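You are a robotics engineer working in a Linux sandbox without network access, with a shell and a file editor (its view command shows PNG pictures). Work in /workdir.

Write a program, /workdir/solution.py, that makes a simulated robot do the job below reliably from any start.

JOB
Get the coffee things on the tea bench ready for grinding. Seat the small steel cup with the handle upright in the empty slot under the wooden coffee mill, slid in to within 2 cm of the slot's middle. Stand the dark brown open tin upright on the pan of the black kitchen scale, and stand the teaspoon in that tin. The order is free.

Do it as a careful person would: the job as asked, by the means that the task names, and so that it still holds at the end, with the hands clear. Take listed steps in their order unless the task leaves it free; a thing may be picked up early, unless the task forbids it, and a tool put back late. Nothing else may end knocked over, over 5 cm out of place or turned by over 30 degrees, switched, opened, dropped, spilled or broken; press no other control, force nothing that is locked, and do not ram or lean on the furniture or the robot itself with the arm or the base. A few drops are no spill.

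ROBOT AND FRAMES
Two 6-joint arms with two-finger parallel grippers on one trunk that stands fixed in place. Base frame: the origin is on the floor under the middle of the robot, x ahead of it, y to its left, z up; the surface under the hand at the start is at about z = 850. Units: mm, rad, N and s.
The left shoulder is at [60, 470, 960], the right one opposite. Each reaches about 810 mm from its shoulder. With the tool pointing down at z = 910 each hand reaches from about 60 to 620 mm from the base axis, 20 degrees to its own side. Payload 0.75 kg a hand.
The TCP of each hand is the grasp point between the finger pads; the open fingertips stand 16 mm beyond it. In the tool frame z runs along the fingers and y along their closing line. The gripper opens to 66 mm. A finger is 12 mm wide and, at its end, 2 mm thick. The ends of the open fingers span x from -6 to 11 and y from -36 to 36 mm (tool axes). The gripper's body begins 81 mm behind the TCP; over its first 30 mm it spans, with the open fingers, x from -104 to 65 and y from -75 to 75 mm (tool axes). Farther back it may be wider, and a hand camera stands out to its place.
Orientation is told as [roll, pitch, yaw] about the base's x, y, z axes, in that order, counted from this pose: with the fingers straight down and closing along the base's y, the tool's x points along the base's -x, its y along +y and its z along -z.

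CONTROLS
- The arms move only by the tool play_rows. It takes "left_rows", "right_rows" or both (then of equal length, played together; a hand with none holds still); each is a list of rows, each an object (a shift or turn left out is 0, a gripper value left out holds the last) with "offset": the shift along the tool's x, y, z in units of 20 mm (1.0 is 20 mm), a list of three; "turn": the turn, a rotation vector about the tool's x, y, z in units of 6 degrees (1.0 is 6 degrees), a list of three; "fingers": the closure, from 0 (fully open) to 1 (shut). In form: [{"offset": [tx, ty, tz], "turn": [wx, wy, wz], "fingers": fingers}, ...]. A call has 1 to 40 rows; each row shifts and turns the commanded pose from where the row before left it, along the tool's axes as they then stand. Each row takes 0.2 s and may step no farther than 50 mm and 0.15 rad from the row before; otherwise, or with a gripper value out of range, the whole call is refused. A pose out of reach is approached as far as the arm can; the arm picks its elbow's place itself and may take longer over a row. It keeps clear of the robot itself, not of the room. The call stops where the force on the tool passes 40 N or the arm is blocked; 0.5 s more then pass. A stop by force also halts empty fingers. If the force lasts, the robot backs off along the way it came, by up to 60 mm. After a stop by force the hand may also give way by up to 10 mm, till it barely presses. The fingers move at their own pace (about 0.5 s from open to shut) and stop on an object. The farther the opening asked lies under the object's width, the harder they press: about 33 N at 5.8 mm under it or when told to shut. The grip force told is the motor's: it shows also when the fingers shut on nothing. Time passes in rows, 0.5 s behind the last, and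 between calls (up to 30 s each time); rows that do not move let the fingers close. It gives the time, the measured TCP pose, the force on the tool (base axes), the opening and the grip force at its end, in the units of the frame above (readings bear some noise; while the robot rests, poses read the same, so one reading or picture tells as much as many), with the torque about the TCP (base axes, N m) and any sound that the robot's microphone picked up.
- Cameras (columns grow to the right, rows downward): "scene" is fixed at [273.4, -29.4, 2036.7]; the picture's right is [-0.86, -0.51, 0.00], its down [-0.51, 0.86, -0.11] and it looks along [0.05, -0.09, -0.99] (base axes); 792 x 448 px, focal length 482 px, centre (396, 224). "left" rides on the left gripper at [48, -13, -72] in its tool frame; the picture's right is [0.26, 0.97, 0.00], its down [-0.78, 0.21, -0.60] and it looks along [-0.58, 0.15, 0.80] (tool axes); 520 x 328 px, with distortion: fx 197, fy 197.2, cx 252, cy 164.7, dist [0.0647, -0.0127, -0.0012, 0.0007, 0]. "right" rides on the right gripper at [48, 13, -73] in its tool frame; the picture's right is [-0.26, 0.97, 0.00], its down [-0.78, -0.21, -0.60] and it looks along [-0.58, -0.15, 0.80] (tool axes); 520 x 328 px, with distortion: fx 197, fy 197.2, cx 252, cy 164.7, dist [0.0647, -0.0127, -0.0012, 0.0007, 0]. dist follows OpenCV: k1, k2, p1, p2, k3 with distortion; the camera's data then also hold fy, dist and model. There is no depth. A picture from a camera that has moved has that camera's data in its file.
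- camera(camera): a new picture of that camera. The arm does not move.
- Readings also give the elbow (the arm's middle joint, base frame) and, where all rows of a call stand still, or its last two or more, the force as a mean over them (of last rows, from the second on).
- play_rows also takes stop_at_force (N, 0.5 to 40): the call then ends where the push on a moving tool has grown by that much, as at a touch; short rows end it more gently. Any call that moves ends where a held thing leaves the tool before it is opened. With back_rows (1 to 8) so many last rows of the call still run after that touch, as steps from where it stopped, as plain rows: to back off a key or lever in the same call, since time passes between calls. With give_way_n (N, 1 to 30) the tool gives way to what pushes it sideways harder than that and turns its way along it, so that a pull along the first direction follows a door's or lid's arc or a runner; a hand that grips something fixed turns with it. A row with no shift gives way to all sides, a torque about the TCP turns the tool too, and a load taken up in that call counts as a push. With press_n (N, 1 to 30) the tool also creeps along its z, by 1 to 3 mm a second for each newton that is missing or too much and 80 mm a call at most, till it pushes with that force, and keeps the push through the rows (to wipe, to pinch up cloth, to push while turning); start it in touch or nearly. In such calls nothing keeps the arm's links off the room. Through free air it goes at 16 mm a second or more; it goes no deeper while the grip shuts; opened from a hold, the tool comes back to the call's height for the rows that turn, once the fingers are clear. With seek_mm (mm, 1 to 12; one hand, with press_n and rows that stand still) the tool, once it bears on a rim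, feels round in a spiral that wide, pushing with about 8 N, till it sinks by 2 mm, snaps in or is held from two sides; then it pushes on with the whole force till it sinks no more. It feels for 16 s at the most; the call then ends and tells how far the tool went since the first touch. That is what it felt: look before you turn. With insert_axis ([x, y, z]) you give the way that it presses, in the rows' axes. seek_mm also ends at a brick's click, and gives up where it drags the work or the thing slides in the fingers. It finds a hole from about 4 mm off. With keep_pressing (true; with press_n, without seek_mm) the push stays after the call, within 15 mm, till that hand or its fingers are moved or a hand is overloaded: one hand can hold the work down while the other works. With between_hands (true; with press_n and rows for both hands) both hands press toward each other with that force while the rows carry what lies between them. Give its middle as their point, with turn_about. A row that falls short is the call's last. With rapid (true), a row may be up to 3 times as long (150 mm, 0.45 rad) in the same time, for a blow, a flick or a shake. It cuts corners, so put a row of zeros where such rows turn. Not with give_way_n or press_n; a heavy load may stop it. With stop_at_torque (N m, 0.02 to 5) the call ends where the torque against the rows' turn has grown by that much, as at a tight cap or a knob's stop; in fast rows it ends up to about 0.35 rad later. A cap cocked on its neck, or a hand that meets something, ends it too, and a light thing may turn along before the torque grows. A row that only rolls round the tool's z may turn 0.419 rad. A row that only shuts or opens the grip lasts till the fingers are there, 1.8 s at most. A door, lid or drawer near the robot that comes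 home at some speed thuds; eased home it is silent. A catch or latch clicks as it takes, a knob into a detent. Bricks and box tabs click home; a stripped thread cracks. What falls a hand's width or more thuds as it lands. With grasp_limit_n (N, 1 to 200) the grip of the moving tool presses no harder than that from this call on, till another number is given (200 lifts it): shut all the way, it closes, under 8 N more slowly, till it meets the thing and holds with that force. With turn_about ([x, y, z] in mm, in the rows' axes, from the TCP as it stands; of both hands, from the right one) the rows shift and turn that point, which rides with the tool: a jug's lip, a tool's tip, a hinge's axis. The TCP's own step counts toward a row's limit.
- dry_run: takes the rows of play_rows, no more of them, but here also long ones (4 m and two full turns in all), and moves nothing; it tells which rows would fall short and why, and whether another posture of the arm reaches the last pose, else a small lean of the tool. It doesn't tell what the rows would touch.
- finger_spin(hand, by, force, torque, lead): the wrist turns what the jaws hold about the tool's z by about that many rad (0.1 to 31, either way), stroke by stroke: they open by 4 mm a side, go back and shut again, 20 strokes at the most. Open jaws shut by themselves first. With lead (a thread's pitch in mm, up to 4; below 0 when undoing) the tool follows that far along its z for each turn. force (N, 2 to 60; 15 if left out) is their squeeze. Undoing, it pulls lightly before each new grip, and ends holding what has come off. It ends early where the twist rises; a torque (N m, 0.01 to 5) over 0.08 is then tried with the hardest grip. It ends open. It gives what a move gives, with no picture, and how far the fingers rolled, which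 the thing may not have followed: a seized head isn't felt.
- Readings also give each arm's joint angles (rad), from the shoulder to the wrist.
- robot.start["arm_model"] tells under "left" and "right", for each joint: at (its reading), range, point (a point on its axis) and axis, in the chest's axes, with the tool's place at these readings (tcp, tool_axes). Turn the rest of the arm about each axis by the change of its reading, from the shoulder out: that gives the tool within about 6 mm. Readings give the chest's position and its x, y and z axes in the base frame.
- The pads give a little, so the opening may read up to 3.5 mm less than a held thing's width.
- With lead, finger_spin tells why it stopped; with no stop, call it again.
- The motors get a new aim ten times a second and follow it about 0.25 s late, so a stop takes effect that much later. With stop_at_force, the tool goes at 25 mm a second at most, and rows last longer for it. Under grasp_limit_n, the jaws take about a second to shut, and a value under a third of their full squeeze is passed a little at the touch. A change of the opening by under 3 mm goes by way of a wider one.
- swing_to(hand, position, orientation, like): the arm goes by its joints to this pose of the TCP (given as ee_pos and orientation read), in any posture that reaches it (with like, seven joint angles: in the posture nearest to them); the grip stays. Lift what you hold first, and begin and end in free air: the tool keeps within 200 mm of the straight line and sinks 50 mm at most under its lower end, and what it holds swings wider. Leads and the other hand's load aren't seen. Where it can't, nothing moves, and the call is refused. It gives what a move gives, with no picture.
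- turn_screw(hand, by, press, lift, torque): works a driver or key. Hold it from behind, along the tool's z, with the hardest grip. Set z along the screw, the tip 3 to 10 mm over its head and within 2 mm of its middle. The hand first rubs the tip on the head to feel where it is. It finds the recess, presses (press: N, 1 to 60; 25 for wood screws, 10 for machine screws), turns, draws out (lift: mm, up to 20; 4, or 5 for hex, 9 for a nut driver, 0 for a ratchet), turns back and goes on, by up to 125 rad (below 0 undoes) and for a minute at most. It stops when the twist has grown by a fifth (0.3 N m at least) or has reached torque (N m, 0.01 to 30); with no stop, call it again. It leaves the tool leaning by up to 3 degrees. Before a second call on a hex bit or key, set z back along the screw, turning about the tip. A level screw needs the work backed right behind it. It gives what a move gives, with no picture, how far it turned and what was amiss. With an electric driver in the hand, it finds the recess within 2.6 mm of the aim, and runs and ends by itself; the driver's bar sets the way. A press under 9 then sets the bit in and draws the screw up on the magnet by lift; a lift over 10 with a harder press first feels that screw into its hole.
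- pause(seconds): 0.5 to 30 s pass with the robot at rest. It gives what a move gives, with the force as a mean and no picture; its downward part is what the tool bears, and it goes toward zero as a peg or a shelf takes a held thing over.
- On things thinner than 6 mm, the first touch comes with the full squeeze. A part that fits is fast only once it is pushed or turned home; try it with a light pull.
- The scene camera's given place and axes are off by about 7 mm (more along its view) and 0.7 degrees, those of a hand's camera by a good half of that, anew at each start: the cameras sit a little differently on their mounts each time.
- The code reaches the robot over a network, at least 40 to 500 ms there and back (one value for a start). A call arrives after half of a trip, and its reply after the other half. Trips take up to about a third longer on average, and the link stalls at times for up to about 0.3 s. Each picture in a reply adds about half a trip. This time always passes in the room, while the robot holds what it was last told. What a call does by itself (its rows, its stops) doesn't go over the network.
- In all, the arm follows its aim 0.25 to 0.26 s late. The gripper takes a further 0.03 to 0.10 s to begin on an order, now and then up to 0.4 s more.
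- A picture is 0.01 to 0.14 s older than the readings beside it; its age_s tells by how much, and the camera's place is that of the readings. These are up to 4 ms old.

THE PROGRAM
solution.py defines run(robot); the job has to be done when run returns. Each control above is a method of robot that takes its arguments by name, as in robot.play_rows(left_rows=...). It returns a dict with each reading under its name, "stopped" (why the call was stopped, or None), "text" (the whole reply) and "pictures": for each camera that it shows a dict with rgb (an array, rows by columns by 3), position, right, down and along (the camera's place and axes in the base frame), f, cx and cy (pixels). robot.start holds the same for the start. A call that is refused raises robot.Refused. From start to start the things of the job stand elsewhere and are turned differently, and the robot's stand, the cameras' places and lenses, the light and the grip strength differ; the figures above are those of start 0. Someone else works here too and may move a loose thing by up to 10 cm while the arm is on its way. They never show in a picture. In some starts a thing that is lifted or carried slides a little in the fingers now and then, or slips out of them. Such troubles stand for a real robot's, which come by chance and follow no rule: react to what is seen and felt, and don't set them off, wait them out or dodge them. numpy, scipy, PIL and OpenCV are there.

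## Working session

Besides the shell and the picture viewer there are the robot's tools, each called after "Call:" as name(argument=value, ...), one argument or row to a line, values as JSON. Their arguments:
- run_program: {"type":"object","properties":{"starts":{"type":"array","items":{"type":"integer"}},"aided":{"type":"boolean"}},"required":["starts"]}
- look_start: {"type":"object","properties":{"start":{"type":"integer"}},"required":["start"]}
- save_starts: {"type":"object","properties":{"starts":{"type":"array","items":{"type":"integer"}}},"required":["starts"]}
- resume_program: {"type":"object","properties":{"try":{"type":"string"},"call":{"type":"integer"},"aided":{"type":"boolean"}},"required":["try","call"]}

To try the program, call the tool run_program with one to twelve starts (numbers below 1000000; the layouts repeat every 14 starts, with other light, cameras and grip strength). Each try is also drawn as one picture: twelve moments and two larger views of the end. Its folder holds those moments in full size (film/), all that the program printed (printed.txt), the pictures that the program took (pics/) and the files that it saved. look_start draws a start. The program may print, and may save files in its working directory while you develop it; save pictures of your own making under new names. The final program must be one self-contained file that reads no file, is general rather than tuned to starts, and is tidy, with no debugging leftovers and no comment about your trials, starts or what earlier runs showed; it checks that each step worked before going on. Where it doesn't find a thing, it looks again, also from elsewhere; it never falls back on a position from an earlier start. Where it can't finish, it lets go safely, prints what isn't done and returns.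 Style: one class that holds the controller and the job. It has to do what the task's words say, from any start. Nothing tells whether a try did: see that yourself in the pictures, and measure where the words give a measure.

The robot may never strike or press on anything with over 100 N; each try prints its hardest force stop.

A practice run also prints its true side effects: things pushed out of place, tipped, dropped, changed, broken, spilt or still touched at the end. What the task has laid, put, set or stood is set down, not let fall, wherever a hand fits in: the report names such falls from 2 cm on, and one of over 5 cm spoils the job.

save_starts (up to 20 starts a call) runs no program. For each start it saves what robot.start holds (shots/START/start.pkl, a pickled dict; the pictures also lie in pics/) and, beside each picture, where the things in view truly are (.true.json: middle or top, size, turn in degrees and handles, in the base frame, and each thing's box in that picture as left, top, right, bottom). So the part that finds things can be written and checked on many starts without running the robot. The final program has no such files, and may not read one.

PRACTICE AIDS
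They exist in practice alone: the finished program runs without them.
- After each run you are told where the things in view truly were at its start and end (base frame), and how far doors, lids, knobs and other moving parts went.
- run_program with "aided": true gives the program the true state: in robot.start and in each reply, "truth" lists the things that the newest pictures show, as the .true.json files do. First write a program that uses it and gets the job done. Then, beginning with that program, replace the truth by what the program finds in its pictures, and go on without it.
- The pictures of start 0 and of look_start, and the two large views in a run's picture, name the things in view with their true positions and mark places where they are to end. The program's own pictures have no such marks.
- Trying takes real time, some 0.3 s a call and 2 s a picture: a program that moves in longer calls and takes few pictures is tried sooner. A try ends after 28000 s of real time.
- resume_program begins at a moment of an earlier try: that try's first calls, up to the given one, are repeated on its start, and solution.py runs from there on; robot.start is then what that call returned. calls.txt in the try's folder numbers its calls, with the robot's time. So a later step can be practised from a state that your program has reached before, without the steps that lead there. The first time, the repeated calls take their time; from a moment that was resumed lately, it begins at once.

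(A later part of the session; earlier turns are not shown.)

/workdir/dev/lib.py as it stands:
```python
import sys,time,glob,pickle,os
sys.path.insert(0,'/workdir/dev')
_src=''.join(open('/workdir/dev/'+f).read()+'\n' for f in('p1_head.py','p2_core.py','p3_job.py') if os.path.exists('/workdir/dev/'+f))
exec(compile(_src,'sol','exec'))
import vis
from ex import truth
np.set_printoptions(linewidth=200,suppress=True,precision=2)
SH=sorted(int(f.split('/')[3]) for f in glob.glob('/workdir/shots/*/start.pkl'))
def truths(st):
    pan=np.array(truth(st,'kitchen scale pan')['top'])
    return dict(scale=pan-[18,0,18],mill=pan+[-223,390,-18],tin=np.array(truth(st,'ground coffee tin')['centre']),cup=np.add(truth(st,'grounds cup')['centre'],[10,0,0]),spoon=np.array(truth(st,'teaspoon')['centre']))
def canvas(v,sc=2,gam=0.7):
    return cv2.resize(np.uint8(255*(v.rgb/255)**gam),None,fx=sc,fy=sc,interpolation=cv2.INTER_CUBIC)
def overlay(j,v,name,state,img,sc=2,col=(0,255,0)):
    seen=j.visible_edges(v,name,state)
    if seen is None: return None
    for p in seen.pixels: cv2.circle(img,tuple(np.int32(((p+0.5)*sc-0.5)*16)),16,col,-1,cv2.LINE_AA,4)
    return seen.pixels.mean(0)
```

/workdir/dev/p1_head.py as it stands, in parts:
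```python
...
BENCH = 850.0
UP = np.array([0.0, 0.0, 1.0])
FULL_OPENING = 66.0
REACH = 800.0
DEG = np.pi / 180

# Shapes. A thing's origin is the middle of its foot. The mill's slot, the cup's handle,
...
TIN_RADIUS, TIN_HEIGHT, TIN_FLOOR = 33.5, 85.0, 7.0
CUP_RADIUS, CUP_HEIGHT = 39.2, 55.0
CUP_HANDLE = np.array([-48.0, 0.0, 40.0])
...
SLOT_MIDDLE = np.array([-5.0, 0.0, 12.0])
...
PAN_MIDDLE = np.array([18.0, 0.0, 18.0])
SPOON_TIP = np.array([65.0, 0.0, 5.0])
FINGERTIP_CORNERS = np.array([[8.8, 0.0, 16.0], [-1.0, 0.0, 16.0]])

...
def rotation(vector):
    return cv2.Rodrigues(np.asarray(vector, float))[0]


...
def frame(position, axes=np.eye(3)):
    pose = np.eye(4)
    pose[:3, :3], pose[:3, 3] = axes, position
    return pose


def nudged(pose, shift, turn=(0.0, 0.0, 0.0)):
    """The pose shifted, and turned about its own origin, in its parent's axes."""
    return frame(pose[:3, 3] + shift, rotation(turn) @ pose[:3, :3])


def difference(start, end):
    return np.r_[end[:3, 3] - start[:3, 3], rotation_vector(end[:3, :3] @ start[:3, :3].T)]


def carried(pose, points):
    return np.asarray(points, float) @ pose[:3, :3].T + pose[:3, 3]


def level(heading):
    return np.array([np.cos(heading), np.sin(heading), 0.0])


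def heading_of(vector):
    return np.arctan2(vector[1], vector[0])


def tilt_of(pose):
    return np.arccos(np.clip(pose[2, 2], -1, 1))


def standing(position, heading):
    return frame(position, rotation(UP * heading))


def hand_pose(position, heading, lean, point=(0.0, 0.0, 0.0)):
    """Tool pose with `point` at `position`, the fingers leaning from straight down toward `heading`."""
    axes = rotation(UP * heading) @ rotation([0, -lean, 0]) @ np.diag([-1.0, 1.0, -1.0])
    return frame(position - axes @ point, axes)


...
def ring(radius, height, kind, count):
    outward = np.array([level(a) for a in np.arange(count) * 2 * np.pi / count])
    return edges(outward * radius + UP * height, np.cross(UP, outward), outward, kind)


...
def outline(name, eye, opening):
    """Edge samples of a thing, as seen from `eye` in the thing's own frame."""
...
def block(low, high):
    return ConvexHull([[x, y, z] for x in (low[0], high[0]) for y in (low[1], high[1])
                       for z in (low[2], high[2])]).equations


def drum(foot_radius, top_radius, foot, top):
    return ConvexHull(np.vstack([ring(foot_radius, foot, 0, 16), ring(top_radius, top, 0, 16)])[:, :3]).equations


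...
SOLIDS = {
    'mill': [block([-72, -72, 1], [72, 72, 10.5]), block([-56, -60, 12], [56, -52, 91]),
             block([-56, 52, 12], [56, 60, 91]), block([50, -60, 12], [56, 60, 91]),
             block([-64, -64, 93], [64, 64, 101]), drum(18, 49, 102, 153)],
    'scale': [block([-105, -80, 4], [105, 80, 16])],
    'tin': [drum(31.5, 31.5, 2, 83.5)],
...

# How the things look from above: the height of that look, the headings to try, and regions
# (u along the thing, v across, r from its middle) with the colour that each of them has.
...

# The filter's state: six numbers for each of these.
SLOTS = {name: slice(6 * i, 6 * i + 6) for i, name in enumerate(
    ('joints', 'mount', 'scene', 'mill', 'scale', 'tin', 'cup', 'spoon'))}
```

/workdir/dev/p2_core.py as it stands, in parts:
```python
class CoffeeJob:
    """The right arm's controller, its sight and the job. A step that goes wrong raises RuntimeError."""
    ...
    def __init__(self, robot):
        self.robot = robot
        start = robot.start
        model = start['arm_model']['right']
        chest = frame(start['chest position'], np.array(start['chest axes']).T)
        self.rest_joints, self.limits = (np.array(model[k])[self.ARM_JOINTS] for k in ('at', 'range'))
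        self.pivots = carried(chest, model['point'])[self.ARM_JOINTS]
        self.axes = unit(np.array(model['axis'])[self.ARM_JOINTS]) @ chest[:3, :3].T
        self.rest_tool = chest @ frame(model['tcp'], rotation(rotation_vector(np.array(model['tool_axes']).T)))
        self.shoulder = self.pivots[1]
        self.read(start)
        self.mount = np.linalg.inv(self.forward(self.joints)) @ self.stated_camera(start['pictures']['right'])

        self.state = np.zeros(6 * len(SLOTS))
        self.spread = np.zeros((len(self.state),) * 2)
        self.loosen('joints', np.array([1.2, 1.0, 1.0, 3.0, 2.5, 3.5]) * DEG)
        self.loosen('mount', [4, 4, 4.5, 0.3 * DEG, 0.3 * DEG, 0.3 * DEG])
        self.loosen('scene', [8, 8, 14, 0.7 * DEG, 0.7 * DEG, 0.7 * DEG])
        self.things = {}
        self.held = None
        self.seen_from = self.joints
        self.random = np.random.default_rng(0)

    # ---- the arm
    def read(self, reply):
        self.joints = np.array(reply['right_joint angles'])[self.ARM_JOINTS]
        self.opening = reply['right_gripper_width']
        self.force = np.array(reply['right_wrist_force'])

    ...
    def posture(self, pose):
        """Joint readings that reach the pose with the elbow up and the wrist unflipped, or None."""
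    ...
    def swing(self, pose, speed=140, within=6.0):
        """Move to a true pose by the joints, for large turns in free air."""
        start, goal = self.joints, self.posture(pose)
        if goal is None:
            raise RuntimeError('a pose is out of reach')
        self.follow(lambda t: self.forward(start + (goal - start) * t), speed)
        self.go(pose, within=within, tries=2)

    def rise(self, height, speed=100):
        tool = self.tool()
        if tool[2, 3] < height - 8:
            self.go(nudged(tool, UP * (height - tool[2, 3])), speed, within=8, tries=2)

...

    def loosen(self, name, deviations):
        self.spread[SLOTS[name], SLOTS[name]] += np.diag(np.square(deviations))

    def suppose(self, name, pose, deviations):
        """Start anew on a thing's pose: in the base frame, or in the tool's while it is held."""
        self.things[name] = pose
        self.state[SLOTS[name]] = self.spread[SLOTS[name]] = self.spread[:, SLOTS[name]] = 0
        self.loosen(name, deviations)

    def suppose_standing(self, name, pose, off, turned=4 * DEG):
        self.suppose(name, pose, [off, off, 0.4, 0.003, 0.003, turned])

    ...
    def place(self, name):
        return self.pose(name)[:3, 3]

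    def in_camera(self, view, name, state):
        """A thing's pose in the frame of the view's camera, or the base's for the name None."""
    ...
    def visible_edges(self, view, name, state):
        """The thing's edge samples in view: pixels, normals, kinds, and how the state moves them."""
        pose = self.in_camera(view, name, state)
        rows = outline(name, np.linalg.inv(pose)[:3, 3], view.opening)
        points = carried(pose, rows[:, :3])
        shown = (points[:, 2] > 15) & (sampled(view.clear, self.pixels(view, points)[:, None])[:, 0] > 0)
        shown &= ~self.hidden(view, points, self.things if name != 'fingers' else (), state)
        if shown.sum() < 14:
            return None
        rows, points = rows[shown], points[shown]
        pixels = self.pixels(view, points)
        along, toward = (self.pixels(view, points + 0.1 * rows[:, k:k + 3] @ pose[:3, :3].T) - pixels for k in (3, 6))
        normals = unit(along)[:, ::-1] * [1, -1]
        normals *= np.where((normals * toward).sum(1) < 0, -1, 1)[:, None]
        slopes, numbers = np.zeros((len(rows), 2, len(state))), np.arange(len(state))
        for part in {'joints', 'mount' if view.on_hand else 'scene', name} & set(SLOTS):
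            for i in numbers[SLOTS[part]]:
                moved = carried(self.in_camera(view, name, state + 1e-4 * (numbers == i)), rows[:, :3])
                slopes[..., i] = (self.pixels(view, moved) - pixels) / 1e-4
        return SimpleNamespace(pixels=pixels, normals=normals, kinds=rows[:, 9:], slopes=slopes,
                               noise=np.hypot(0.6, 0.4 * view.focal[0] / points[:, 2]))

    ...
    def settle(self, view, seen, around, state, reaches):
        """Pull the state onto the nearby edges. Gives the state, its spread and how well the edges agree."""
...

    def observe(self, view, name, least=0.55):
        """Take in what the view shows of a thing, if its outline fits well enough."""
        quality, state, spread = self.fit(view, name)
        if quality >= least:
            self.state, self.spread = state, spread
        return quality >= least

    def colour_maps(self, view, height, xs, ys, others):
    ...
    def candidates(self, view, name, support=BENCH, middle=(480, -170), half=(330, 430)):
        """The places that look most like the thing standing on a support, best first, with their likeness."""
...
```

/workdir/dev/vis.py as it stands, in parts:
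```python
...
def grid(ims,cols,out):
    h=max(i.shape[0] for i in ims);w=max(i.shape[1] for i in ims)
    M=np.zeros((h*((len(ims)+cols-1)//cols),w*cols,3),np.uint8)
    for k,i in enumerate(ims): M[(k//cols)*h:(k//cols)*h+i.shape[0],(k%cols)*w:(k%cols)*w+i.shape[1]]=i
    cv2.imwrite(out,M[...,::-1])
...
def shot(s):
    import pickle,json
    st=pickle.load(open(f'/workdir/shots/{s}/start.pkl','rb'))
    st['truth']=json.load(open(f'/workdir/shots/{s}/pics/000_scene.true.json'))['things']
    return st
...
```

View /tmp/a.png

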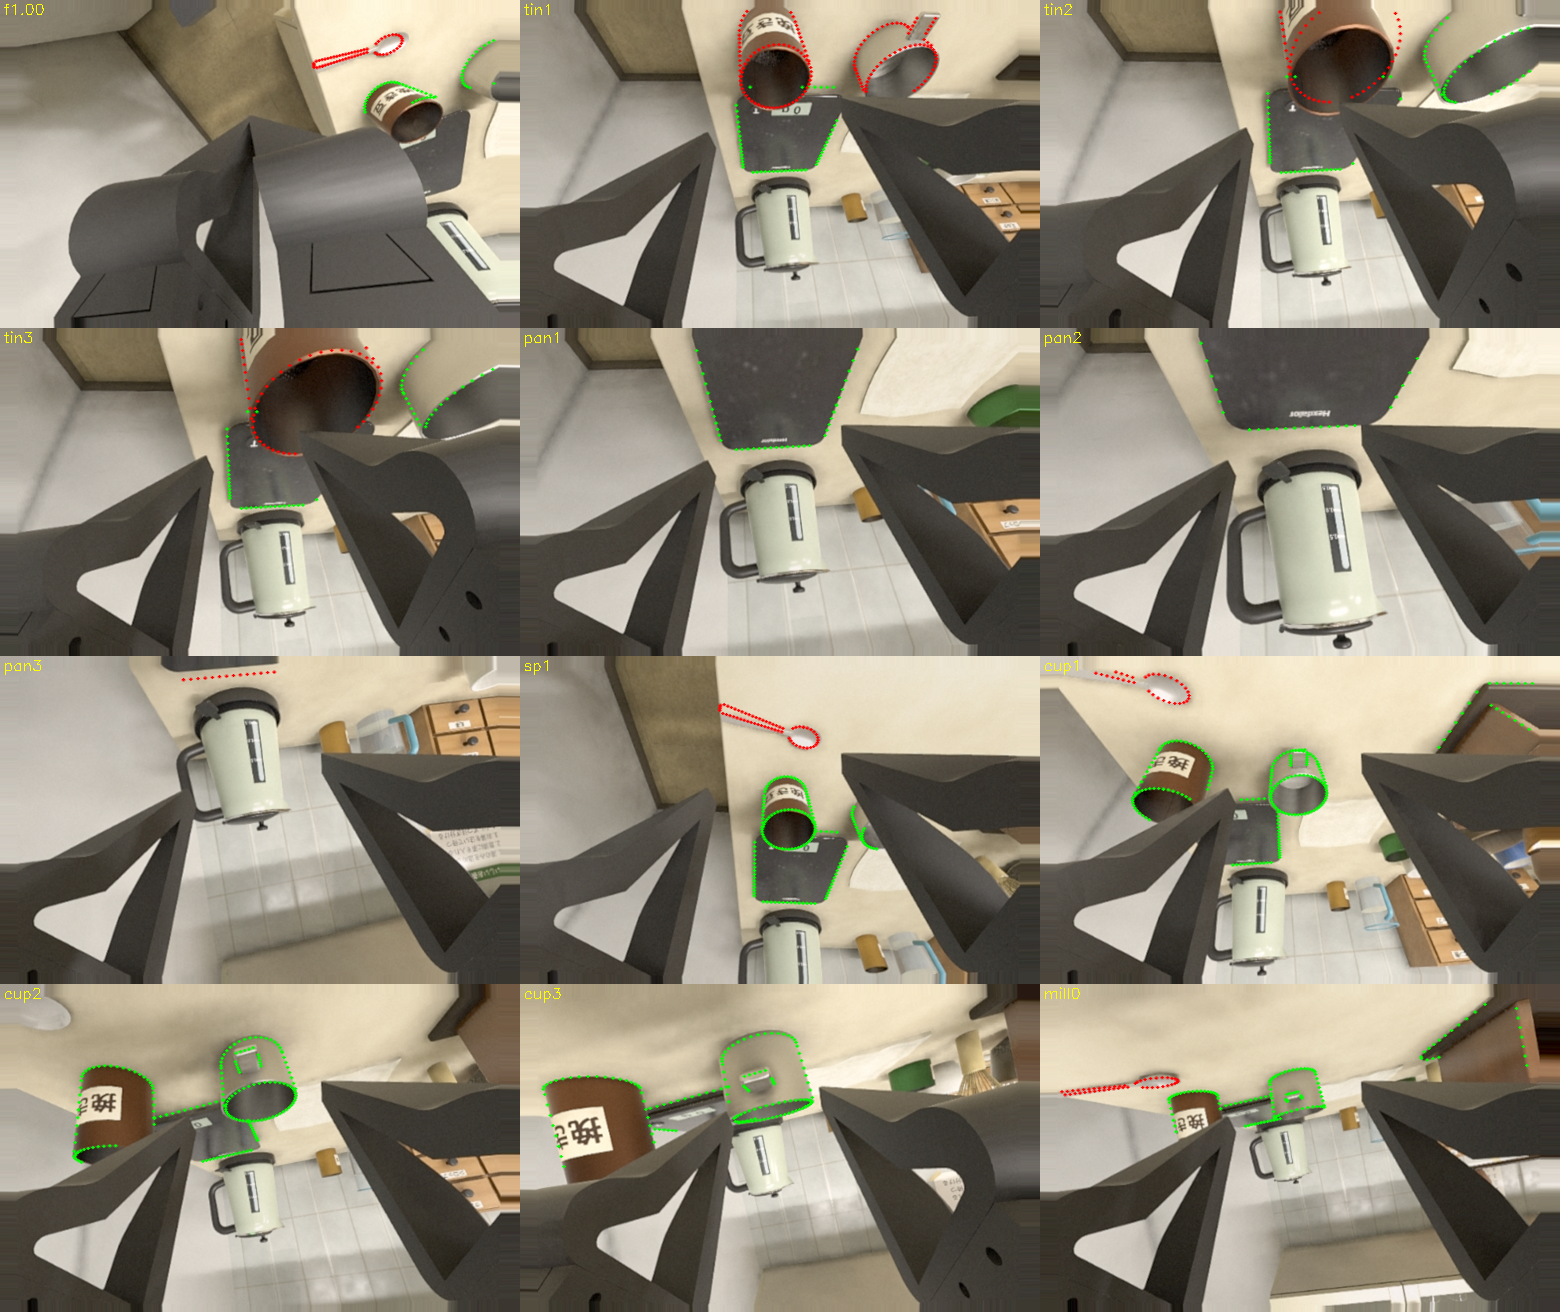

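```bash
cd /workdir/dev; python3 - <<'E'
s=open('p2_core.py').read()
s=s.replace('''    def loosen(self, name, deviations):
        self.spread[SLOTS[name], SLOTS[name]] += np.diag(np.square(deviations))
''','''    def loosen(self, name, deviations):
        """Widen the spread of six numbers of the state. A held thing turns about the fingertips."""
        root = np.diag(np.array(deviations, float))
        if name == self.held:
            root[:3, 3:] = np.cross(root[3:, 3:], self.relative(name)[:3, 3] - PINCH).T
        self.spread[SLOTS[name], SLOTS[name]] += root @ root.T
''')
s=s.replace('''        self.state = np.zeros(6 * len(SLOTS))
''','''        self.things = {}
        self.held = None
        self.way_out = UP * 60
        self.state = np.zeros(6 * len(SLOTS))
''').replace('''        self.things = {}
        self.held = None
        self.seen_from''','''        self.seen_from''')
s=s.replace('''    def observe(self, view, name, least=0.55):
        """Take in what the view shows of a thing, if its outline fits well enough."""
        quality, state, spread = self.fit(view, name)
        if quality >= least:
            self.state, self.spread = state, spread
        return quality >= least
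''','''    def observe(self, view, name, least, slack=0.0):
        """Take in what the view shows of a thing that may have shifted by `slack`, if it fits well enough."""
        before = self.spread.copy()
        if name == self.held:
            self.loosen(name, np.array([0.5, 0.2, 0.5, 0.5 * DEG, DEG, 0.5 * DEG]) * slack)
        elif slack:
            self.loosen(name, np.array([1, 1, 0, 0, 0, DEG]) * slack)
        quality, state, spread = self.fit(view, name)
        self.state, self.spread = (state, spread) if quality >= least else (self.state, before)
        return quality >= least
''')
s=s.replace('''        if shown.sum() < 14:
            return None
''','''        if shown.sum() < max(14, 0.25 * len(rows)):
            return None
''')
open('p2_core.py','w').write(s)
s=open('p1_head.py').read()
s=s.replace("FINGERTIP_CORNERS =","PINCH = np.array([3.0, 0.0, 8.0])\nFINGERTIP_CORNERS =")
s=s.replace("drum(18, 49, 102, 153)],","drum(18, 49, 102, 153), block([-9, -88, 178], [9, -68, 212])],")
s=s.replace("# How the things look from above","""# Outer points of the hand in the tool frame: rail, block, camera and wrist.
HAND_POINTS = np.array(
    [[x, y, z] for x in (-20, 20) for y in (-75, -40, 40, 75) for z in (-81, -111)]
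    + [[x, y, z] for x in (-104, -65) for y in (-22, 22) for z in (-81, -120)]
    + [[65, y, z] for y in (-10, 35) for z in (-70, -111)]
    + [[x, y, z] for x in (-35, 35) for y in (-35, 35) for z in (-150, -200, -250)]
    + [[0, y, -40] for y in (-45, 45)], float)

# How the things look from above""")
open('p1_head.py','w').write(s)
E
cat > p3_job.py <<'E'
    # ---- finding the things

    def find(self, view, name, support=BENCH, **area):
        """Search the view for a thing, by its colours and then by its outline."""
        self.things.pop(name, None)
        fits = []
        for likeness, pose in self.candidates(view, name, support, **area):
            if likeness > (0.03 if name == 'spoon' else 0.2):
                self.suppose_standing(name, pose, 4)
                quality, state, _ = self.fit(view, name)
                del self.things[name]
                if quality > (0.4 if name == 'spoon' else 0.5):
                    fits.append((likeness * quality ** 2, pose, state))
        if fits:
            _, pose, state = max(fits, key=lambda fit: fit[0])
            self.suppose_standing(name, pose, 60)
            self.state, self.spread, _ = self.settle(view, self.visible_edges(view, name, state), state, state, (2, 2))
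        return bool(fits)

    def survey(self, names):
        """Take the hand out of the way and find the named things in the scene picture."""
        self.rise(TRAVEL_HEIGHT)
        self.swing(hand_pose(np.array([280.0, -490.0, 1120.0]), -15 * DEG, 0), within=15)
        view = self.take('scene')
        for name in names:
            self.find(view, name)

    def look(self, name, *others):
        """Find a thing anew in a hand picture, near where it was. Gives how far off it was."""
        view = self.take('right')
        before = np.linalg.inv(self.tool()) @ self.pose(name)
        if not any(self.observe(view, name, FIT[name], slack) for slack in (2.5, 10)):
            raise RuntimeError(f'the {name} is not where it was')
        for other in others:
            if other in self.things:
                self.observe(view, other, 0.7, 2)
        return np.linalg.norm(difference(before, np.linalg.inv(self.tool()) @ self.pose(name))[:3])

    # ---- steps that all things share

    def gaps(self, points, names):
        """About how far each of the points lies from the named things and above the bench."""
        gaps = [points[..., 2] - BENCH + 15]
        for name in names:
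            local = carried(np.linalg.inv(self.pose(name)), points)
            gaps += [(local @ solid[:, :3].T + solid[:, 3]).max(-1) for solid in SOLIDS[name]]
        return np.min(gaps, 0)

    def approach(self, name, grip, stops, *others):
        """Close in on the pose `grip()` by stops (back, up, less lean), with a look at each."""
        self.way_out = UP * 70
        for number, (back, up, lean) in enumerate(stops):
            for _ in range(3):
                pose = grip()
                forward = np.cross(pose[:3, 1], UP)
                pose = nudged(pose, up * UP - back * forward, lean * pose[:3, 1])
                if number == 0 and np.linalg.norm(pose[:3, 3] - self.tool()[:3, 3]) > 60:
                    self.swing(nudged(pose, UP * max(0, TRAVEL_HEIGHT - pose[2, 3])), within=12)
                self.go(pose, 100 if number == 0 else 60, 6 if number == 0 else 3)
                if self.look(name, *others) < (15 if number == 0 else 7):
                    break
            else:
                raise RuntimeError(f'the {name} does not stay in place')

    def take_hold(self, name, pinched):
        """Shut the fingers on a point of the thing, which they draw into their middle."""
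        relative = np.linalg.inv(self.tool()) @ self.pose(name)
        self.set_fingers(0)
        self.play([{}, {}])
        self.held = name
        self.suppose(name, nudged(relative, [0, -carried(relative, pinched)[1], 0]), np.zeros(6))
        self.loosen(name, [2, 0.7, 2, 2 * DEG, 2 * DEG, 3 * DEG])

    def holding(self, position, heading):
        """The tool pose, with this heading, that holds the thing upright at a position."""
        tool = np.linalg.inv(self.relative(self.held))
        return standing(position, heading + np.pi / 2 - heading_of(tool[:3, 1])) @ tool

    def carry(self, goal, radius):
        """Take the held thing, level, to where the tool pose `goal` has it, around whatever is in the way."""
        start, relative = self.tool(), self.relative(self.held)
        shape = np.vstack([HAND_POINTS, carried(relative, ring(radius, -8, 0, 12)[:, :3])])
        way = difference(start, goal)
        others = [name for name in self.things if name not in (self.held, 'scale')]
        parts = np.linspace(0, 1, 10)[:, None]

        def cost(corner):
            total = 0.0
            for a, b in ((np.zeros(6), corner), (corner, way)):
                points = np.array([carried(nudged(start, d[:3], d[3:]), shape) for d in a + parts * (b - a)])
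                shortfall = (22 - self.gaps(points, others).min(1)).clip(0)
                total += np.linalg.norm((b - a)[:3]) * (1 + np.mean(shortfall ** 2) / 40)
            return total

        corners = [np.r_[x, y, way[2:] / 2] for x in np.linspace(min(0, way[0]), max(0, way[0]) + 60, 7)
                   for y in np.linspace(min(0, way[1]) - 80, max(0, way[1]) + 80, 9)]
        corner = min([way / 2] + corners, key=cost)
        for stop in (corner, way):
            self.go(nudged(start, stop[:3], stop[3:]), 70, 6)

    def let_go(self, opening, support):
        """Open the fingers, leaving the thing standing on the support, and draw the hand away."""
        name, pose = self.held, self.pose(self.held)
        self.held = None
        self.suppose_standing(name, standing([*pose[:2, 3], support], heading_of(pose[:3, 0])), 4)
        self.set_fingers(opening)
        self.go(nudged(self.tool(), self.way_out), 60, 10, tries=2)

    # ---- the tin

    def bearing(self, position):
        return heading_of(position - self.shoulder)

    def rim_point(self):
        tin = self.place('tin')
        return tin + 33 * level(self.bearing(tin) - np.pi / 2) + UP * (TIN_HEIGHT - 10)

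    def fetch_tin(self):
        def grip():
            return hand_pose(self.rim_point(), self.bearing(self.place('tin')), 30 * DEG, [2, 0, 4])

        self.set_fingers(40)
        self.approach('tin', grip, [(80, 70, 0), (28, 45, 0), (0, 0, 0)], 'scale')
        self.take_hold('tin', carried(np.linalg.inv(self.pose('tin')), self.rim_point()))

    def deliver_tin(self):
        pan = carried(self.pose('scale'), PAN_MIDDLE - [12, 0, 0])
        tin = self.place('tin')
        self.go(self.holding([*tin[:2], pan[2] + 20], self.bearing(tin)), 50)
        self.look('tin', 'scale')
        self.carry(self.holding(pan + UP * 20, self.bearing(pan)), TIN_RADIUS)
        self.look('tin', 'scale')
        pan = carried(self.pose('scale'), PAN_MIDDLE - [12, 0, 0])
        self.go(self.holding(pan + UP * 12, self.bearing(pan)), 50, 6)
        self.touch_down(self.holding(pan, self.bearing(pan))[2, 3])
        self.way_out = 55 * UP - 28 * level(self.bearing(pan))
        self.let_go(32, pan[2])
        self.go(nudged(self.tool(), 20 * UP - 70 * level(self.bearing(pan))), within=10)
        self.look('tin', 'scale')

    # ---- the cup

    def fetch_cup(self):
        def grip():
            cup = self.pose('cup')
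            return hand_pose(carried(cup, CUP_HANDLE), heading_of(cup[:3, 0]), 58 * DEG, PINCH)

        self.set_fingers(46)
        self.approach('cup', grip, [(60, 80, 22 * DEG), (45, 25, 0), (22, 8, 0), (0, 0, 0)], 'mill')
        self.take_hold('cup', CUP_HANDLE)

    def deliver_cup(self):
        def in_line(back, up):
            mill = self.pose('mill')
            return self.holding(carried(mill, SLOT_MIDDLE + [-back, 0, up]), heading_of(mill[:3, 0]))

        cup = self.pose('cup')
        self.go(self.holding([*cup[:2, 3], BENCH + 24], heading_of(cup[:3, 0])), 50)
        self.look('cup')
        self.carry(in_line(128, 12), CUP_RADIUS)
        self.way_out = -70 * self.pose('mill')[:3, 0] + 15 * UP
        for back in (100, 70, 40, 5):
            self.look('mill', 'cup')
            self.go(in_line(back, 10), 40, 3)
        self.look('mill', 'cup')
        self.touch_down(in_line(5, 0)[2, 3])
        self.let_go(40, BENCH + SLOT_MIDDLE[2])
        self.look('mill')
        self.look('cup')

    # ---- the spoon

    def fetch_spoon(self):
        pinched = np.array([-36.0, 0.0, 0.0])

        def grip():
            spoon = self.pose('spoon')
            return hand_pose(carried(spoon, pinched), heading_of(-spoon[:3, 0]), -12 * DEG, FINGERTIP_CORNERS[1])

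        self.set_fingers(34)
        self.approach('spoon', grip, [(80, 130, 0), (50, 70, 0), (15, 35, 0), (0, 12, 0)])
        self.touch_down(grip()[2, 3])
        self.take_hold('spoon', pinched)

    def deliver_spoon(self):
        def over_tin(back, up):
            tin = self.place('tin')
            heading = self.bearing(tin)
            axes = rotation(UP * heading) @ rotation([0, 102 * DEG, 0]) @ rotation([np.pi, 0, 0])
            tip = tin - back * level(heading) + UP * up
            return frame(tip - axes @ SPOON_TIP, axes) @ np.linalg.inv(self.relative('spoon'))

        self.go(nudged(self.tool(), UP * 30), 50, 8)
        self.observe(self.take('right'), 'spoon', 0.5, 4)
        self.rise(TRAVEL_HEIGHT)
        self.swing(over_tin(150, 70))
        self.observe(self.take('right'), 'spoon', 0.5, 4)
        self.look('tin', 'scale')
        self.go(over_tin(70, TIN_HEIGHT + 25))
        self.go(over_tin(8, TIN_HEIGHT + 20), 60, 3)
        self.take('scene')
        self.go(over_tin(8, TIN_HEIGHT - 25), 50, 3)
        self.go(over_tin(8, TIN_FLOOR + 14), 50, 3)
        self.touch_down(over_tin(8, TIN_FLOOR)[2, 3])
        self.way_out = 25 * UP - 60 * level(self.bearing(self.place('tin')))
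        self.let_go(30, BENCH)
        del self.things['spoon']
        self.go(nudged(self.tool(), -70 * level(self.bearing(self.place('tin')))), within=10)
        self.look('tin', 'scale')

    # ---- the job

    def run(self):
        self.take('right', self.robot.start['pictures']['right'])
        self.survey(['scale', 'mill', 'tin', 'cup', 'spoon'])
        for name, fetch, deliver in (('tin', self.fetch_tin, self.deliver_tin), ('cup', self.fetch_cup, self.deliver_cup),
                                     ('spoon', self.fetch_spoon, self.deliver_spoon)):
            for _ in range(3):
                try:
                    fetch()
                    deliver()
                    self.survey([])
                    break
                except RuntimeError as trouble:
                    print(f'Trouble with the {name}: {trouble}.')
                    if self.held:
                        return
                    self.go(nudged(self.tool(), self.way_out), 60, 10, tries=2)
                    self.survey([name])


def run(robot):
    CoffeeJob(robot).run()
E
python3 - <<'E'
s=open('/workdir/dev/p1_head.py').read()
s=s.replace("REACH = 800.0\n","REACH = 800.0\nTRAVEL_HEIGHT = BENCH + 200\n")
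s=s.replace("# The filter's state","# How well an outline has to fit in a hand picture.\nFIT = {'mill': 0.6, 'scale': 0.6, 'tin': 0.55, 'cup': 0.55, 'spoon': 0.45}\n\n# The filter's state")
s=s.rstrip()+"\n\n"
open('/workdir/dev/p1_head.py','w').write(s)
E
cat > wrap.py <<'E'
# logging wrapper for practice runs
from lib import *
import lib,copy,traceback
def fmt(a,d=0): return '['+' '.join('%.*f'%(d,x) for x in np.ravel(a))+']'
class Spy:
    def __init__(s,r,job): s.r=r;s.job=job;s.start=r.start;s.Refused=r.Refused;s.n=0;s.truth=r.start.get('truth');s.last=r.start
    def __getattr__(s,k):
        def call(**kw):
            o=getattr(s.r,k)(**kw);s.n+=1
            if o.get('truth'): s.truth=o['truth']
            if k=='camera': s.pic=o['pictures'][kw['camera']]
            if 'time' in o: s.last=o
            return o
        return call
class Dev(CoffeeJob):
    def __init__(s,robot):
        s.f=open('dev.txt','w');s.nv=0;s.recs=[];s.img=None;s.peak=0
        super().__init__(Spy(robot,s))
    def log(s,*a): print(s.robot.n,*a,file=s.f,flush=True)
    def flush(s):
        if s.img is not None: cv2.imwrite('v%03d.jpg'%s.nv,s.img[...,::-1],[1,92])
    def take(s,camera,picture=None):
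        s.flush();s.nv+=1;s.img=None;s.line=0
        v=super().take(camera,picture);v.pic=picture or s.robot.pic;v.camera=camera;v.nv=s.nv
        s.sc=1 if v.on_hand else 2;s.img=canvas(v,s.sc);cv2.putText(s.img,'v%d'%s.nv,(3,14),0,0.5,(255,255,0))
        s.recs.append(dict(nv=s.nv,camera=camera,pic=v.pic,joints=v.joints,opening=v.opening,truth=s.robot.truth,fits=[],n=s.robot.n))
        s.log('PIC v%d'%s.nv,camera);return v
    def observe(s,v,name,least,slack=0.0):
        pre=dict(name=name,least=least,slack=slack,things=dict(s.things),state=s.state.copy(),spread=s.spread.copy(),held=s.held)
        ok=super().observe(v,name,least,slack);q,state=s.lastfit
        if name!='fingers':
            s.recs[-1]['fits'].append(dict(pre,q=q,post=state,ok=ok))
            overlay(s,v,name,state,s.img,s.sc,(0,255,0) if ok else (255,0,0));s.line+=1
            cv2.putText(s.img,'%s %.2f'%(name,q),(3,14+14*s.line),0,0.45,(255,255,0))
            P=s.pose(name);a=s.in_camera(v,name,pre['state']);b=s.in_camera(v,name,state)
            if q>0: s.log('  see',name,'held' if name==s.held else '','q %.2f'%q,'OK' if ok else 'no','slack',slack,'moved %.1f'%np.linalg.norm(a[:3,3]-b[:3,3]),'at',fmt(P[:3,3]),'hd %.0f tilt %.1f'%(np.degrees(heading_of(P[:3,0])),np.degrees(tilt_of(P))),'dq',fmt(np.degrees(s.state[:6]),1))
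        return ok
    def fit(s,v,name):
        r=super().fit(v,name);s.lastfit=r[:2];return r
    def find(s,v,name,*a,**k):
        ok=super().find(v,name,*a,**k)
        if ok: overlay(s,v,name,s.state,s.img,s.sc)
        s.log('  find',name,ok,*((fmt(s.place(name)),'hd %.0f'%np.degrees(heading_of(s.pose(name)[:3,0]))) if ok else ()));return ok
    def play(s,rows,**k):
        try: super().play(rows,**k)
        finally:
            o=s.robot.last
            if o.get('stopped'): s.log('STOP',o['stopped'],fmt(s.force))
    def go(s,pose,*a,**k):
        n=s.robot.n
        try: super().go(pose,*a,**k)
        finally:
            d=difference(pose,s.tool());s.log('go',fmt(pose[:3,3]),'calls',s.robot.n-n,'err',fmt(d[:3],1),fmt(np.degrees(d[3:]),1),'F',fmt(s.force),'w %.1f'%s.opening,'t %.0f'%s.robot.last['time'])
    def touch_down(s,*a,**k):
        n=s.robot.n;r=super().touch_down(*a,**k);s.log('touch_down %.1f'%r,'calls',s.robot.n-n,'F',fmt(s.force));return r
    def set_fingers(s,w):
        super().set_fingers(w);s.log('fingers',w,'-> %.1f'%s.opening,'grip',s.robot.last['right_grip_force'])
def _mark(k):
    def m(s,*a,**kw):
        s.log('==',k,*[x for x in a if isinstance(x,(str,list))][:1]);return getattr(CoffeeJob,k)(s,*a,**kw)
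    return m
for k in dir(CoffeeJob):
    if k.startswith(('fetch_','deliver_','survey','recover','let_go','carry','check','clear_')): setattr(Dev,k,_mark(k))
def run(robot):
    j=Dev(robot)
    try: j.run()
    except Exception: traceback.print_exc(limit=-3,file=sys.stdout);traceback.print_exc(file=j.f)
    finally:
        j.flush();pickle.dump(dict(start={k:v for k,v in robot.start.items()},recs=j.recs),open('recs.pkl','wb'))
E
cat > /workdir/solution.py <<'E'
import sys
sys.path.insert(0, '/workdir/dev')
from wrap import run
E
cat > t8.py <<'E'
from lib import *
st=vis.shot(0);j=CoffeeJob(SimpleNamespace(start=st));print(j.limits.T)
for p in([330,-414],[475,-200],[330,-200],[475,-414]):
    for lean in(-20,-12,0):
        print(p,lean,''.join('#' if all(j.posture(nudged(hand_pose(np.r_[p,850.],h*DEG,lean*DEG,[0,0,16]),UP*u-level(h*DEG)*b)) is not None for b,u in((0,0),(80,130),(80,200))) else '.' for h in range(-180,180,10)))
E
python3 t8.py
```

```text
[[-3.05 -1.82  0.03 -3.05 -1.83 -3.05]
 [ 3.05  1.22  3.11  3.05  2.2   3.05]]
[330, -414] -20 #.##################################
[330, -414] -12 #.##################################
[330, -414] 0 #..#################################
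[475, -200] -20 ###..###############################
[475, -200] -12 ........############################
[475, -200] 0 ...........#####################....
[330, -200] -20 ####..##############################
[330, -200] -12 ####..##############################
[330, -200] 0 ####..##############################
[475, -414] -20 #.##################################
[475, -414] -12 ..##################################
[475, -414] 0 ..##################################
```

Call:
run_program(
  starts=[0],
  aided=true,
)

```text
start 0: the program ran to its end; ended at 93 s after 59 calls; force stops 0; side effects: grounds cup is still touched; picture: runs/007_start0/film.png
truly, at the start (base frame, mm): grounds cup middle [406.0, -58.0, 878.0], turned -90.0 degrees; ground coffee tin middle [369.0, -245.0, 892.0], turned 56.0 degrees; kitchen scale pan top [633.0, -320.0, 868.0], turned -90.0 degrees; teaspoon middle [388.0, -334.0, 852.0], turned -16.0 degrees; coffee mill crank middle [410.0, 8.0, 1036.0], turned to -0.0 degrees (shut 0.0, open 360.0); kitchen scale tare button middle [529.0, -375.0, 869.0], slid to -0.0 (shut 0.0, open 2.0); guest cup middle [575.0, 470.0, 882.0], turned -90.0 degrees; tea cup middle [560.0, 310.0, 889.0], turned -90.0 degrees; guest cup middle [575.0, 610.0, 882.0], turned -90.0 degrees; kitchen scale middle [615.0, -320.0, 859.0], turned -90.0 degrees
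truly, at the end (base frame, mm): grounds cup middle [262.0, 73.0, 902.0], turned -90.0 degrees; ground coffee tin middle [622.0, -325.0, 910.0], turned 29.0 degrees; kitchen scale pan top [633.0, -320.0, 868.0], turned -90.0 degrees; teaspoon middle [388.0, -334.0, 852.0], turned -16.0 degrees; coffee mill middle [410.0, 70.0, 927.0], turned -90.0 degrees; coffee mill crank middle [410.0, 8.0, 1036.0], turned to -0.0 degrees (shut 0.0, open 360.0); bamboo whisk middle [560.0, 55.0, 903.0], turned -90.0 degrees; tea chest top drawer middle [470.0, -20.0, 694.0], slid to 0.0 (shut 0.0, open 416.0); matcha bowl middle [580.0, 170.0, 885.0], turned -90.0 degrees; guest cup middle [575.0, 470.0, 882.0], turned -90.0 degrees; tea cup middle [560.0, 310.0, 889.0], turned -90.0 degrees; guest cup middle [575.0, 610.0, 882.0], turned -90.0 degrees; table cloth middle [595.0, -103.0, 851.0], its own corners [[511.0, -19.0, 851.0], [515.0, -184.0, 852.0], [671.0, -185.0, 851.0], [667.0, -19.0, 853.0]], 100% lying open; matcha tin middle [665.0, 40.0, 872.0], turned -90.0 degrees
truly, parts that move: coffee mill crank turns from 0 (shut) to 360 (open) degrees: -0 at the start, -0 to -0 on the way, -0 at the end; kitchen scale tare button slides from 0 (shut) to 2 (open) mm: -0 at the start, -0 to -0 on the way, -0 at the end; green tea button slides from 0 (shut) to 3 (open) mm: -0 at the start, -0 to -0 on the way, -0 at the end; kettle switch turns from 0 (shut) to 14 (open) degrees: 0 at the start, 0 to 0 on the way, 0 at the end; kettle lid turns from 0 (shut) to 82 (open) degrees: -0 at the start, -0 to -0 on the way, -0 at the end; tea chest top drawer slides from 0 (shut) to 416 (open) mm: 0 at the start, 0 to 0 on the way, 0 at the end
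Trouble with the cup: the mill is not where it was.
```

```bash
cd /workdir/runs/007_start0; cut -c1-150 dev.txt; cat > /workdir/dev/m.py <<'E'
import sys,glob,cv2,numpy as np
sys.path.insert(0,'/workdir/dev');import vis
# m.py run cols scale v1 v2-v5 ...
d=glob.glob('/workdir/runs/'+sys.argv[1])[0];ids=[]
for a in sys.argv[4:]:
    a=[int(x) for x in a.split('-')];ids+=range(a[0],a[-1]+1)
ims=[]
for i in ids:
    im=cv2.imread(d+'/v%03d.jpg'%i)
    if im is None: continue
    im=im[...,::-1]
    if im.shape[1]>600: im=im[448-328:448+328,792-520:792+520];im=cv2.resize(im,None,fx=.5,fy=.5,interpolation=cv2.INTER_AREA)
    ims.append(cv2.resize(im,None,fx=float(sys.argv[3]),fy=float(sys.argv[3]),interpolation=cv2.INTER_AREA if float(sys.argv[3])<1 else cv2.INTER_CUBIC))
vis.grid(ims,int(sys.argv[2]),'/tmp/a.png')
E
python3 /workdir/dev/m.py 007_start0 3 0.9 3-17
```

```text
0 PIC v1 right
0 == survey ['scale', 'mill', 'tin', 'cup', 'spoon']
1 go [280 -490 1120] calls 0 err [2.1 -0.2 -1.7] [0.6 0.9 0.1] F [10 0 9] w 66.1 t 3
2 PIC v2 scene
2   find scale True [614 -337 850] hd -0
2   find mill True [421 68 850] hd -0
2   find tin True [375 -250 850] hd 0
2   find cup True [427 -63 850] hd -2
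2   find spoon True [390 -345 850] hd -10
2 == fetch_tin
3 fingers 40 -> 40.0 grip 0.0
4 go [327 -323 1050] calls 0 err [-0.9 -0.1 1.3] [-0.5 -0.3 -0.4] F [10 3 7] w 40.0 t 15
6 go [327 -323 999] calls 2 err [0.3 0.7 -0.4] [-0.0 -0.3 0.2] F [-0 -2 4] w 40.0 t 18
7 PIC v3 right
7   see tin  q 0.85 OK slack 2.5 moved 4.3 at [376 -245 850] hd 0 tilt 0.0 dq [-0.4 0.0 0.6 0.6 -1.5 0.9]
7   see scale  q 0.97 OK slack 2 moved 6.4 at [621 -324 850] hd -1 tilt 0.1 dq [-0.3 0.1 0.4 0.9 -0.8 -0.2]
9 go [369 -287 974] calls 2 err [0.1 0.5 -0.7] [-0.3 0.1 0.1] F [-10 -6 -3] w 40.0 t 22
10 PIC v4 right
10   see tin  q 0.78 OK slack 2.5 moved 2.3 at [372 -243 850] hd -0 tilt 0.1 dq [-0.5 0.0 0.4 1.1 -0.9 -0.7]
10   see scale  q 0.95 OK slack 2 moved 1.5 at [621 -323 850] hd -1 tilt 0.1 dq [-0.6 -0.1 0.5 1.3 -0.8 -0.8]
13 go [390 -270 929] calls 3 err [0.4 0.9 0.9] [0.2 -0.2 0.2] F [1 1 6] w 40.0 t 26
14 PIC v5 right
14   see tin  q 0.65 OK slack 2.5 moved 1.2 at [369 -244 850] hd -0 tilt 0.1 dq [-0.7 -0.1 0.5 1.3 -0.6 -1.0]
14   see scale  q 0.91 OK slack 2 moved 1.8 at [619 -324 850] hd -1 tilt 0.1 dq [-0.8 -0.1 0.4 1.4 -0.6 -1.2]
15 fingers 0 -> 5.2 grip 32.8
16 == deliver_tin
18 go [390 -271 968] calls 2 err [-0.7 -1.3 -0.7] [-0.2 0.2 -0.4] F [1 -0 -11] w 5.2 t 32
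19 PIC v6 right
19   see tin held q 0.56 OK slack 2.5 moved 3.0 at [370 -244 887] hd -2 tilt 2.3 dq [-0.8 -0.1 0.4 1.4 -0.7 -1.2]
19   see scale  q 0.97 OK slack 2 moved 1.0 at [619 -323 850] hd -1 tilt 0.1 dq [-0.8 -0.1 0.5 1.3 -0.6 -1.1]
19 == carry
21 go [511 -313 969] calls 2 err [-0.3 -0.6 0.4] [-0.2 -0.0 -0.0] F [-14 -4 -3] w 5.2 t 37
22 go [633 -354 970] calls 1 err [0.2 0.3 -1.9] [-0.1 0.1 0.2] F [-20 -4 -3] w 4.9 t 40
23 PIC v7 right
23   see tin held q 0.67 OK slack 2.5 moved 3.0 at [627 -321 887] hd -23 tilt 1.6 dq [-0.8 -0.1 0.5 1.3 -0.6 -1.1]
24 go [633 -354 962] calls 1 err [0.9 -2.5 0.4] [0.2 0.0 -0.7] F [-21 -6 -5] w 4.9 t 41
30 touch_down -1.9 calls 6 F [8 2 10]
30 == let_go
31 fingers 32 -> 31.9 grip 0.0
33 go [608 -363 1003] calls 2 err [-1.9 -0.2 -3.9] [-0.2 0.6 0.1] F [7 2 -5] w 31.9 t 53
34 go [538 -381 1019] calls 1 err [-0.4 -0.0 6.4] [-0.0 -0.5 -0.0] F [15 4 5] w 31.9 t 55
35 PIC v8 right
35   see tin  q 0.76 OK slack 2.5 moved 4.0 at [630 -325 868] hd -24 tilt 0.1 dq [-0.7 -0.0 0.4 1.3 -1.2 -0.8]
35   see scale  q 0.99 OK slack 2 moved 5.7 at [622 -321 850] hd -1 tilt 0.2 dq [-0.9 0.1 0.3 1.5 -0.8 -1.3]
35 == survey []
36 go [540 -381 1050] calls 1 err [-2.4 -1.5 -4.6] [-0.0 0.3 -0.0] F [-1 1 -9] w 31.9 t 56
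37 go [280 -490 1120] calls 0 err [-0.2 0.2 6.1] [0.5 -2.2 0.1] F [10 -0 7] w 31.9 t 60
38 PIC v9 scene
38 == fetch_cup
39 fingers 46 -> 46.1 grip 0.1
40 go [311 -53 1050] calls 0 err [-2.2 -4.0 -3.9] [-1.3 0.1 -0.3] F [-4 -16 -5] w 46.1 t 69
42 go [311 -53 977] calls 2 err [0.3 1.3 -2.4] [0.1 -0.3 0.4] F [1 6 4] w 46.1 t 72
43 PIC v10 right
43   see cup  q 0.77 OK slack 2.5 moved 9.6 at [422 -58 850] hd -1 tilt 0.0 dq [-1.4 0.1 0.3 1.0 -0.5 -1.9]
44 go [323 -56 922] calls 1 err [1.6 -0.8 1.8] [0.1 0.3 -0.2] F [2 2 5] w 46.1 t 75
45 PIC v11 right
45   see cup  q 0.84 OK slack 2.5 moved 3.0 at [421 -58 850] hd -1 tilt 0.0 dq [-1.4 -0.0 0.1 1.0 -0.3 -1.8]
46 go [346 -56 905] calls 1 err [-2.0 -1.8 -0.4] [-0.0 -0.2 -0.3] F [-2 0 4] w 46.1 t 76
47 PIC v12 right
47   see cup  q 0.83 OK slack 2.5 moved 0.7 at [421 -58 850] hd -1 tilt 0.0 dq [-1.5 -0.2 0.2 1.1 -0.5 -2.0]
49 go [368 -57 897] calls 2 err [0.7 -0.1 -0.7] [-0.3 0.0 0.3] F [-5 -14 3] w 46.1 t 79
50 PIC v13 right
50   see cup  q 0.91 OK slack 2.5 moved 0.4 at [421 -58 850] hd -1 tilt 0.0 dq [-1.5 -0.2 0.2 1.0 -0.4 -2.0]
51 fingers 0 -> 19.1 grip 33.2
52 == deliver_cup
54 go [369 -56 921] calls 2 err [0.5 0.7 0.7] [-0.1 0.1 0.2] F [1 1 -8] w 19.1 t 85
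55 PIC v14 right
55   see cup held q 0.92 OK slack 2.5 moved 1.0 at [423 -57 876] hd -1 tilt 0.6 dq [-1.5 -0.2 0.2 1.0 -0.4 -2.0]
55 == carry
56 go [229 -63 922] calls 1 err [2.4 3.3 3.8] [0.8 -0.9 -0.5] F [1 16 -6] w 19.1 t 89
58 go [229 74 921] calls 2 err [-2.3 1.7 0.0] [0.0 -0.2 0.0] F [1 -25 -1] w 19.1 t 93
59 PIC v15 right[ WARN:0@0.281] global loadsave.cpp:275 findDecoder imread_('/workdir/runs/007_start0/v016.jpg'): can't open/read file: check file path/integrity
[ WARN:0@0.281] global loadsave.cpp:275 findDecoder imread_('/workdir/runs/007_start0/v017.jpg'): can't open/read file: check file path/integrity
```

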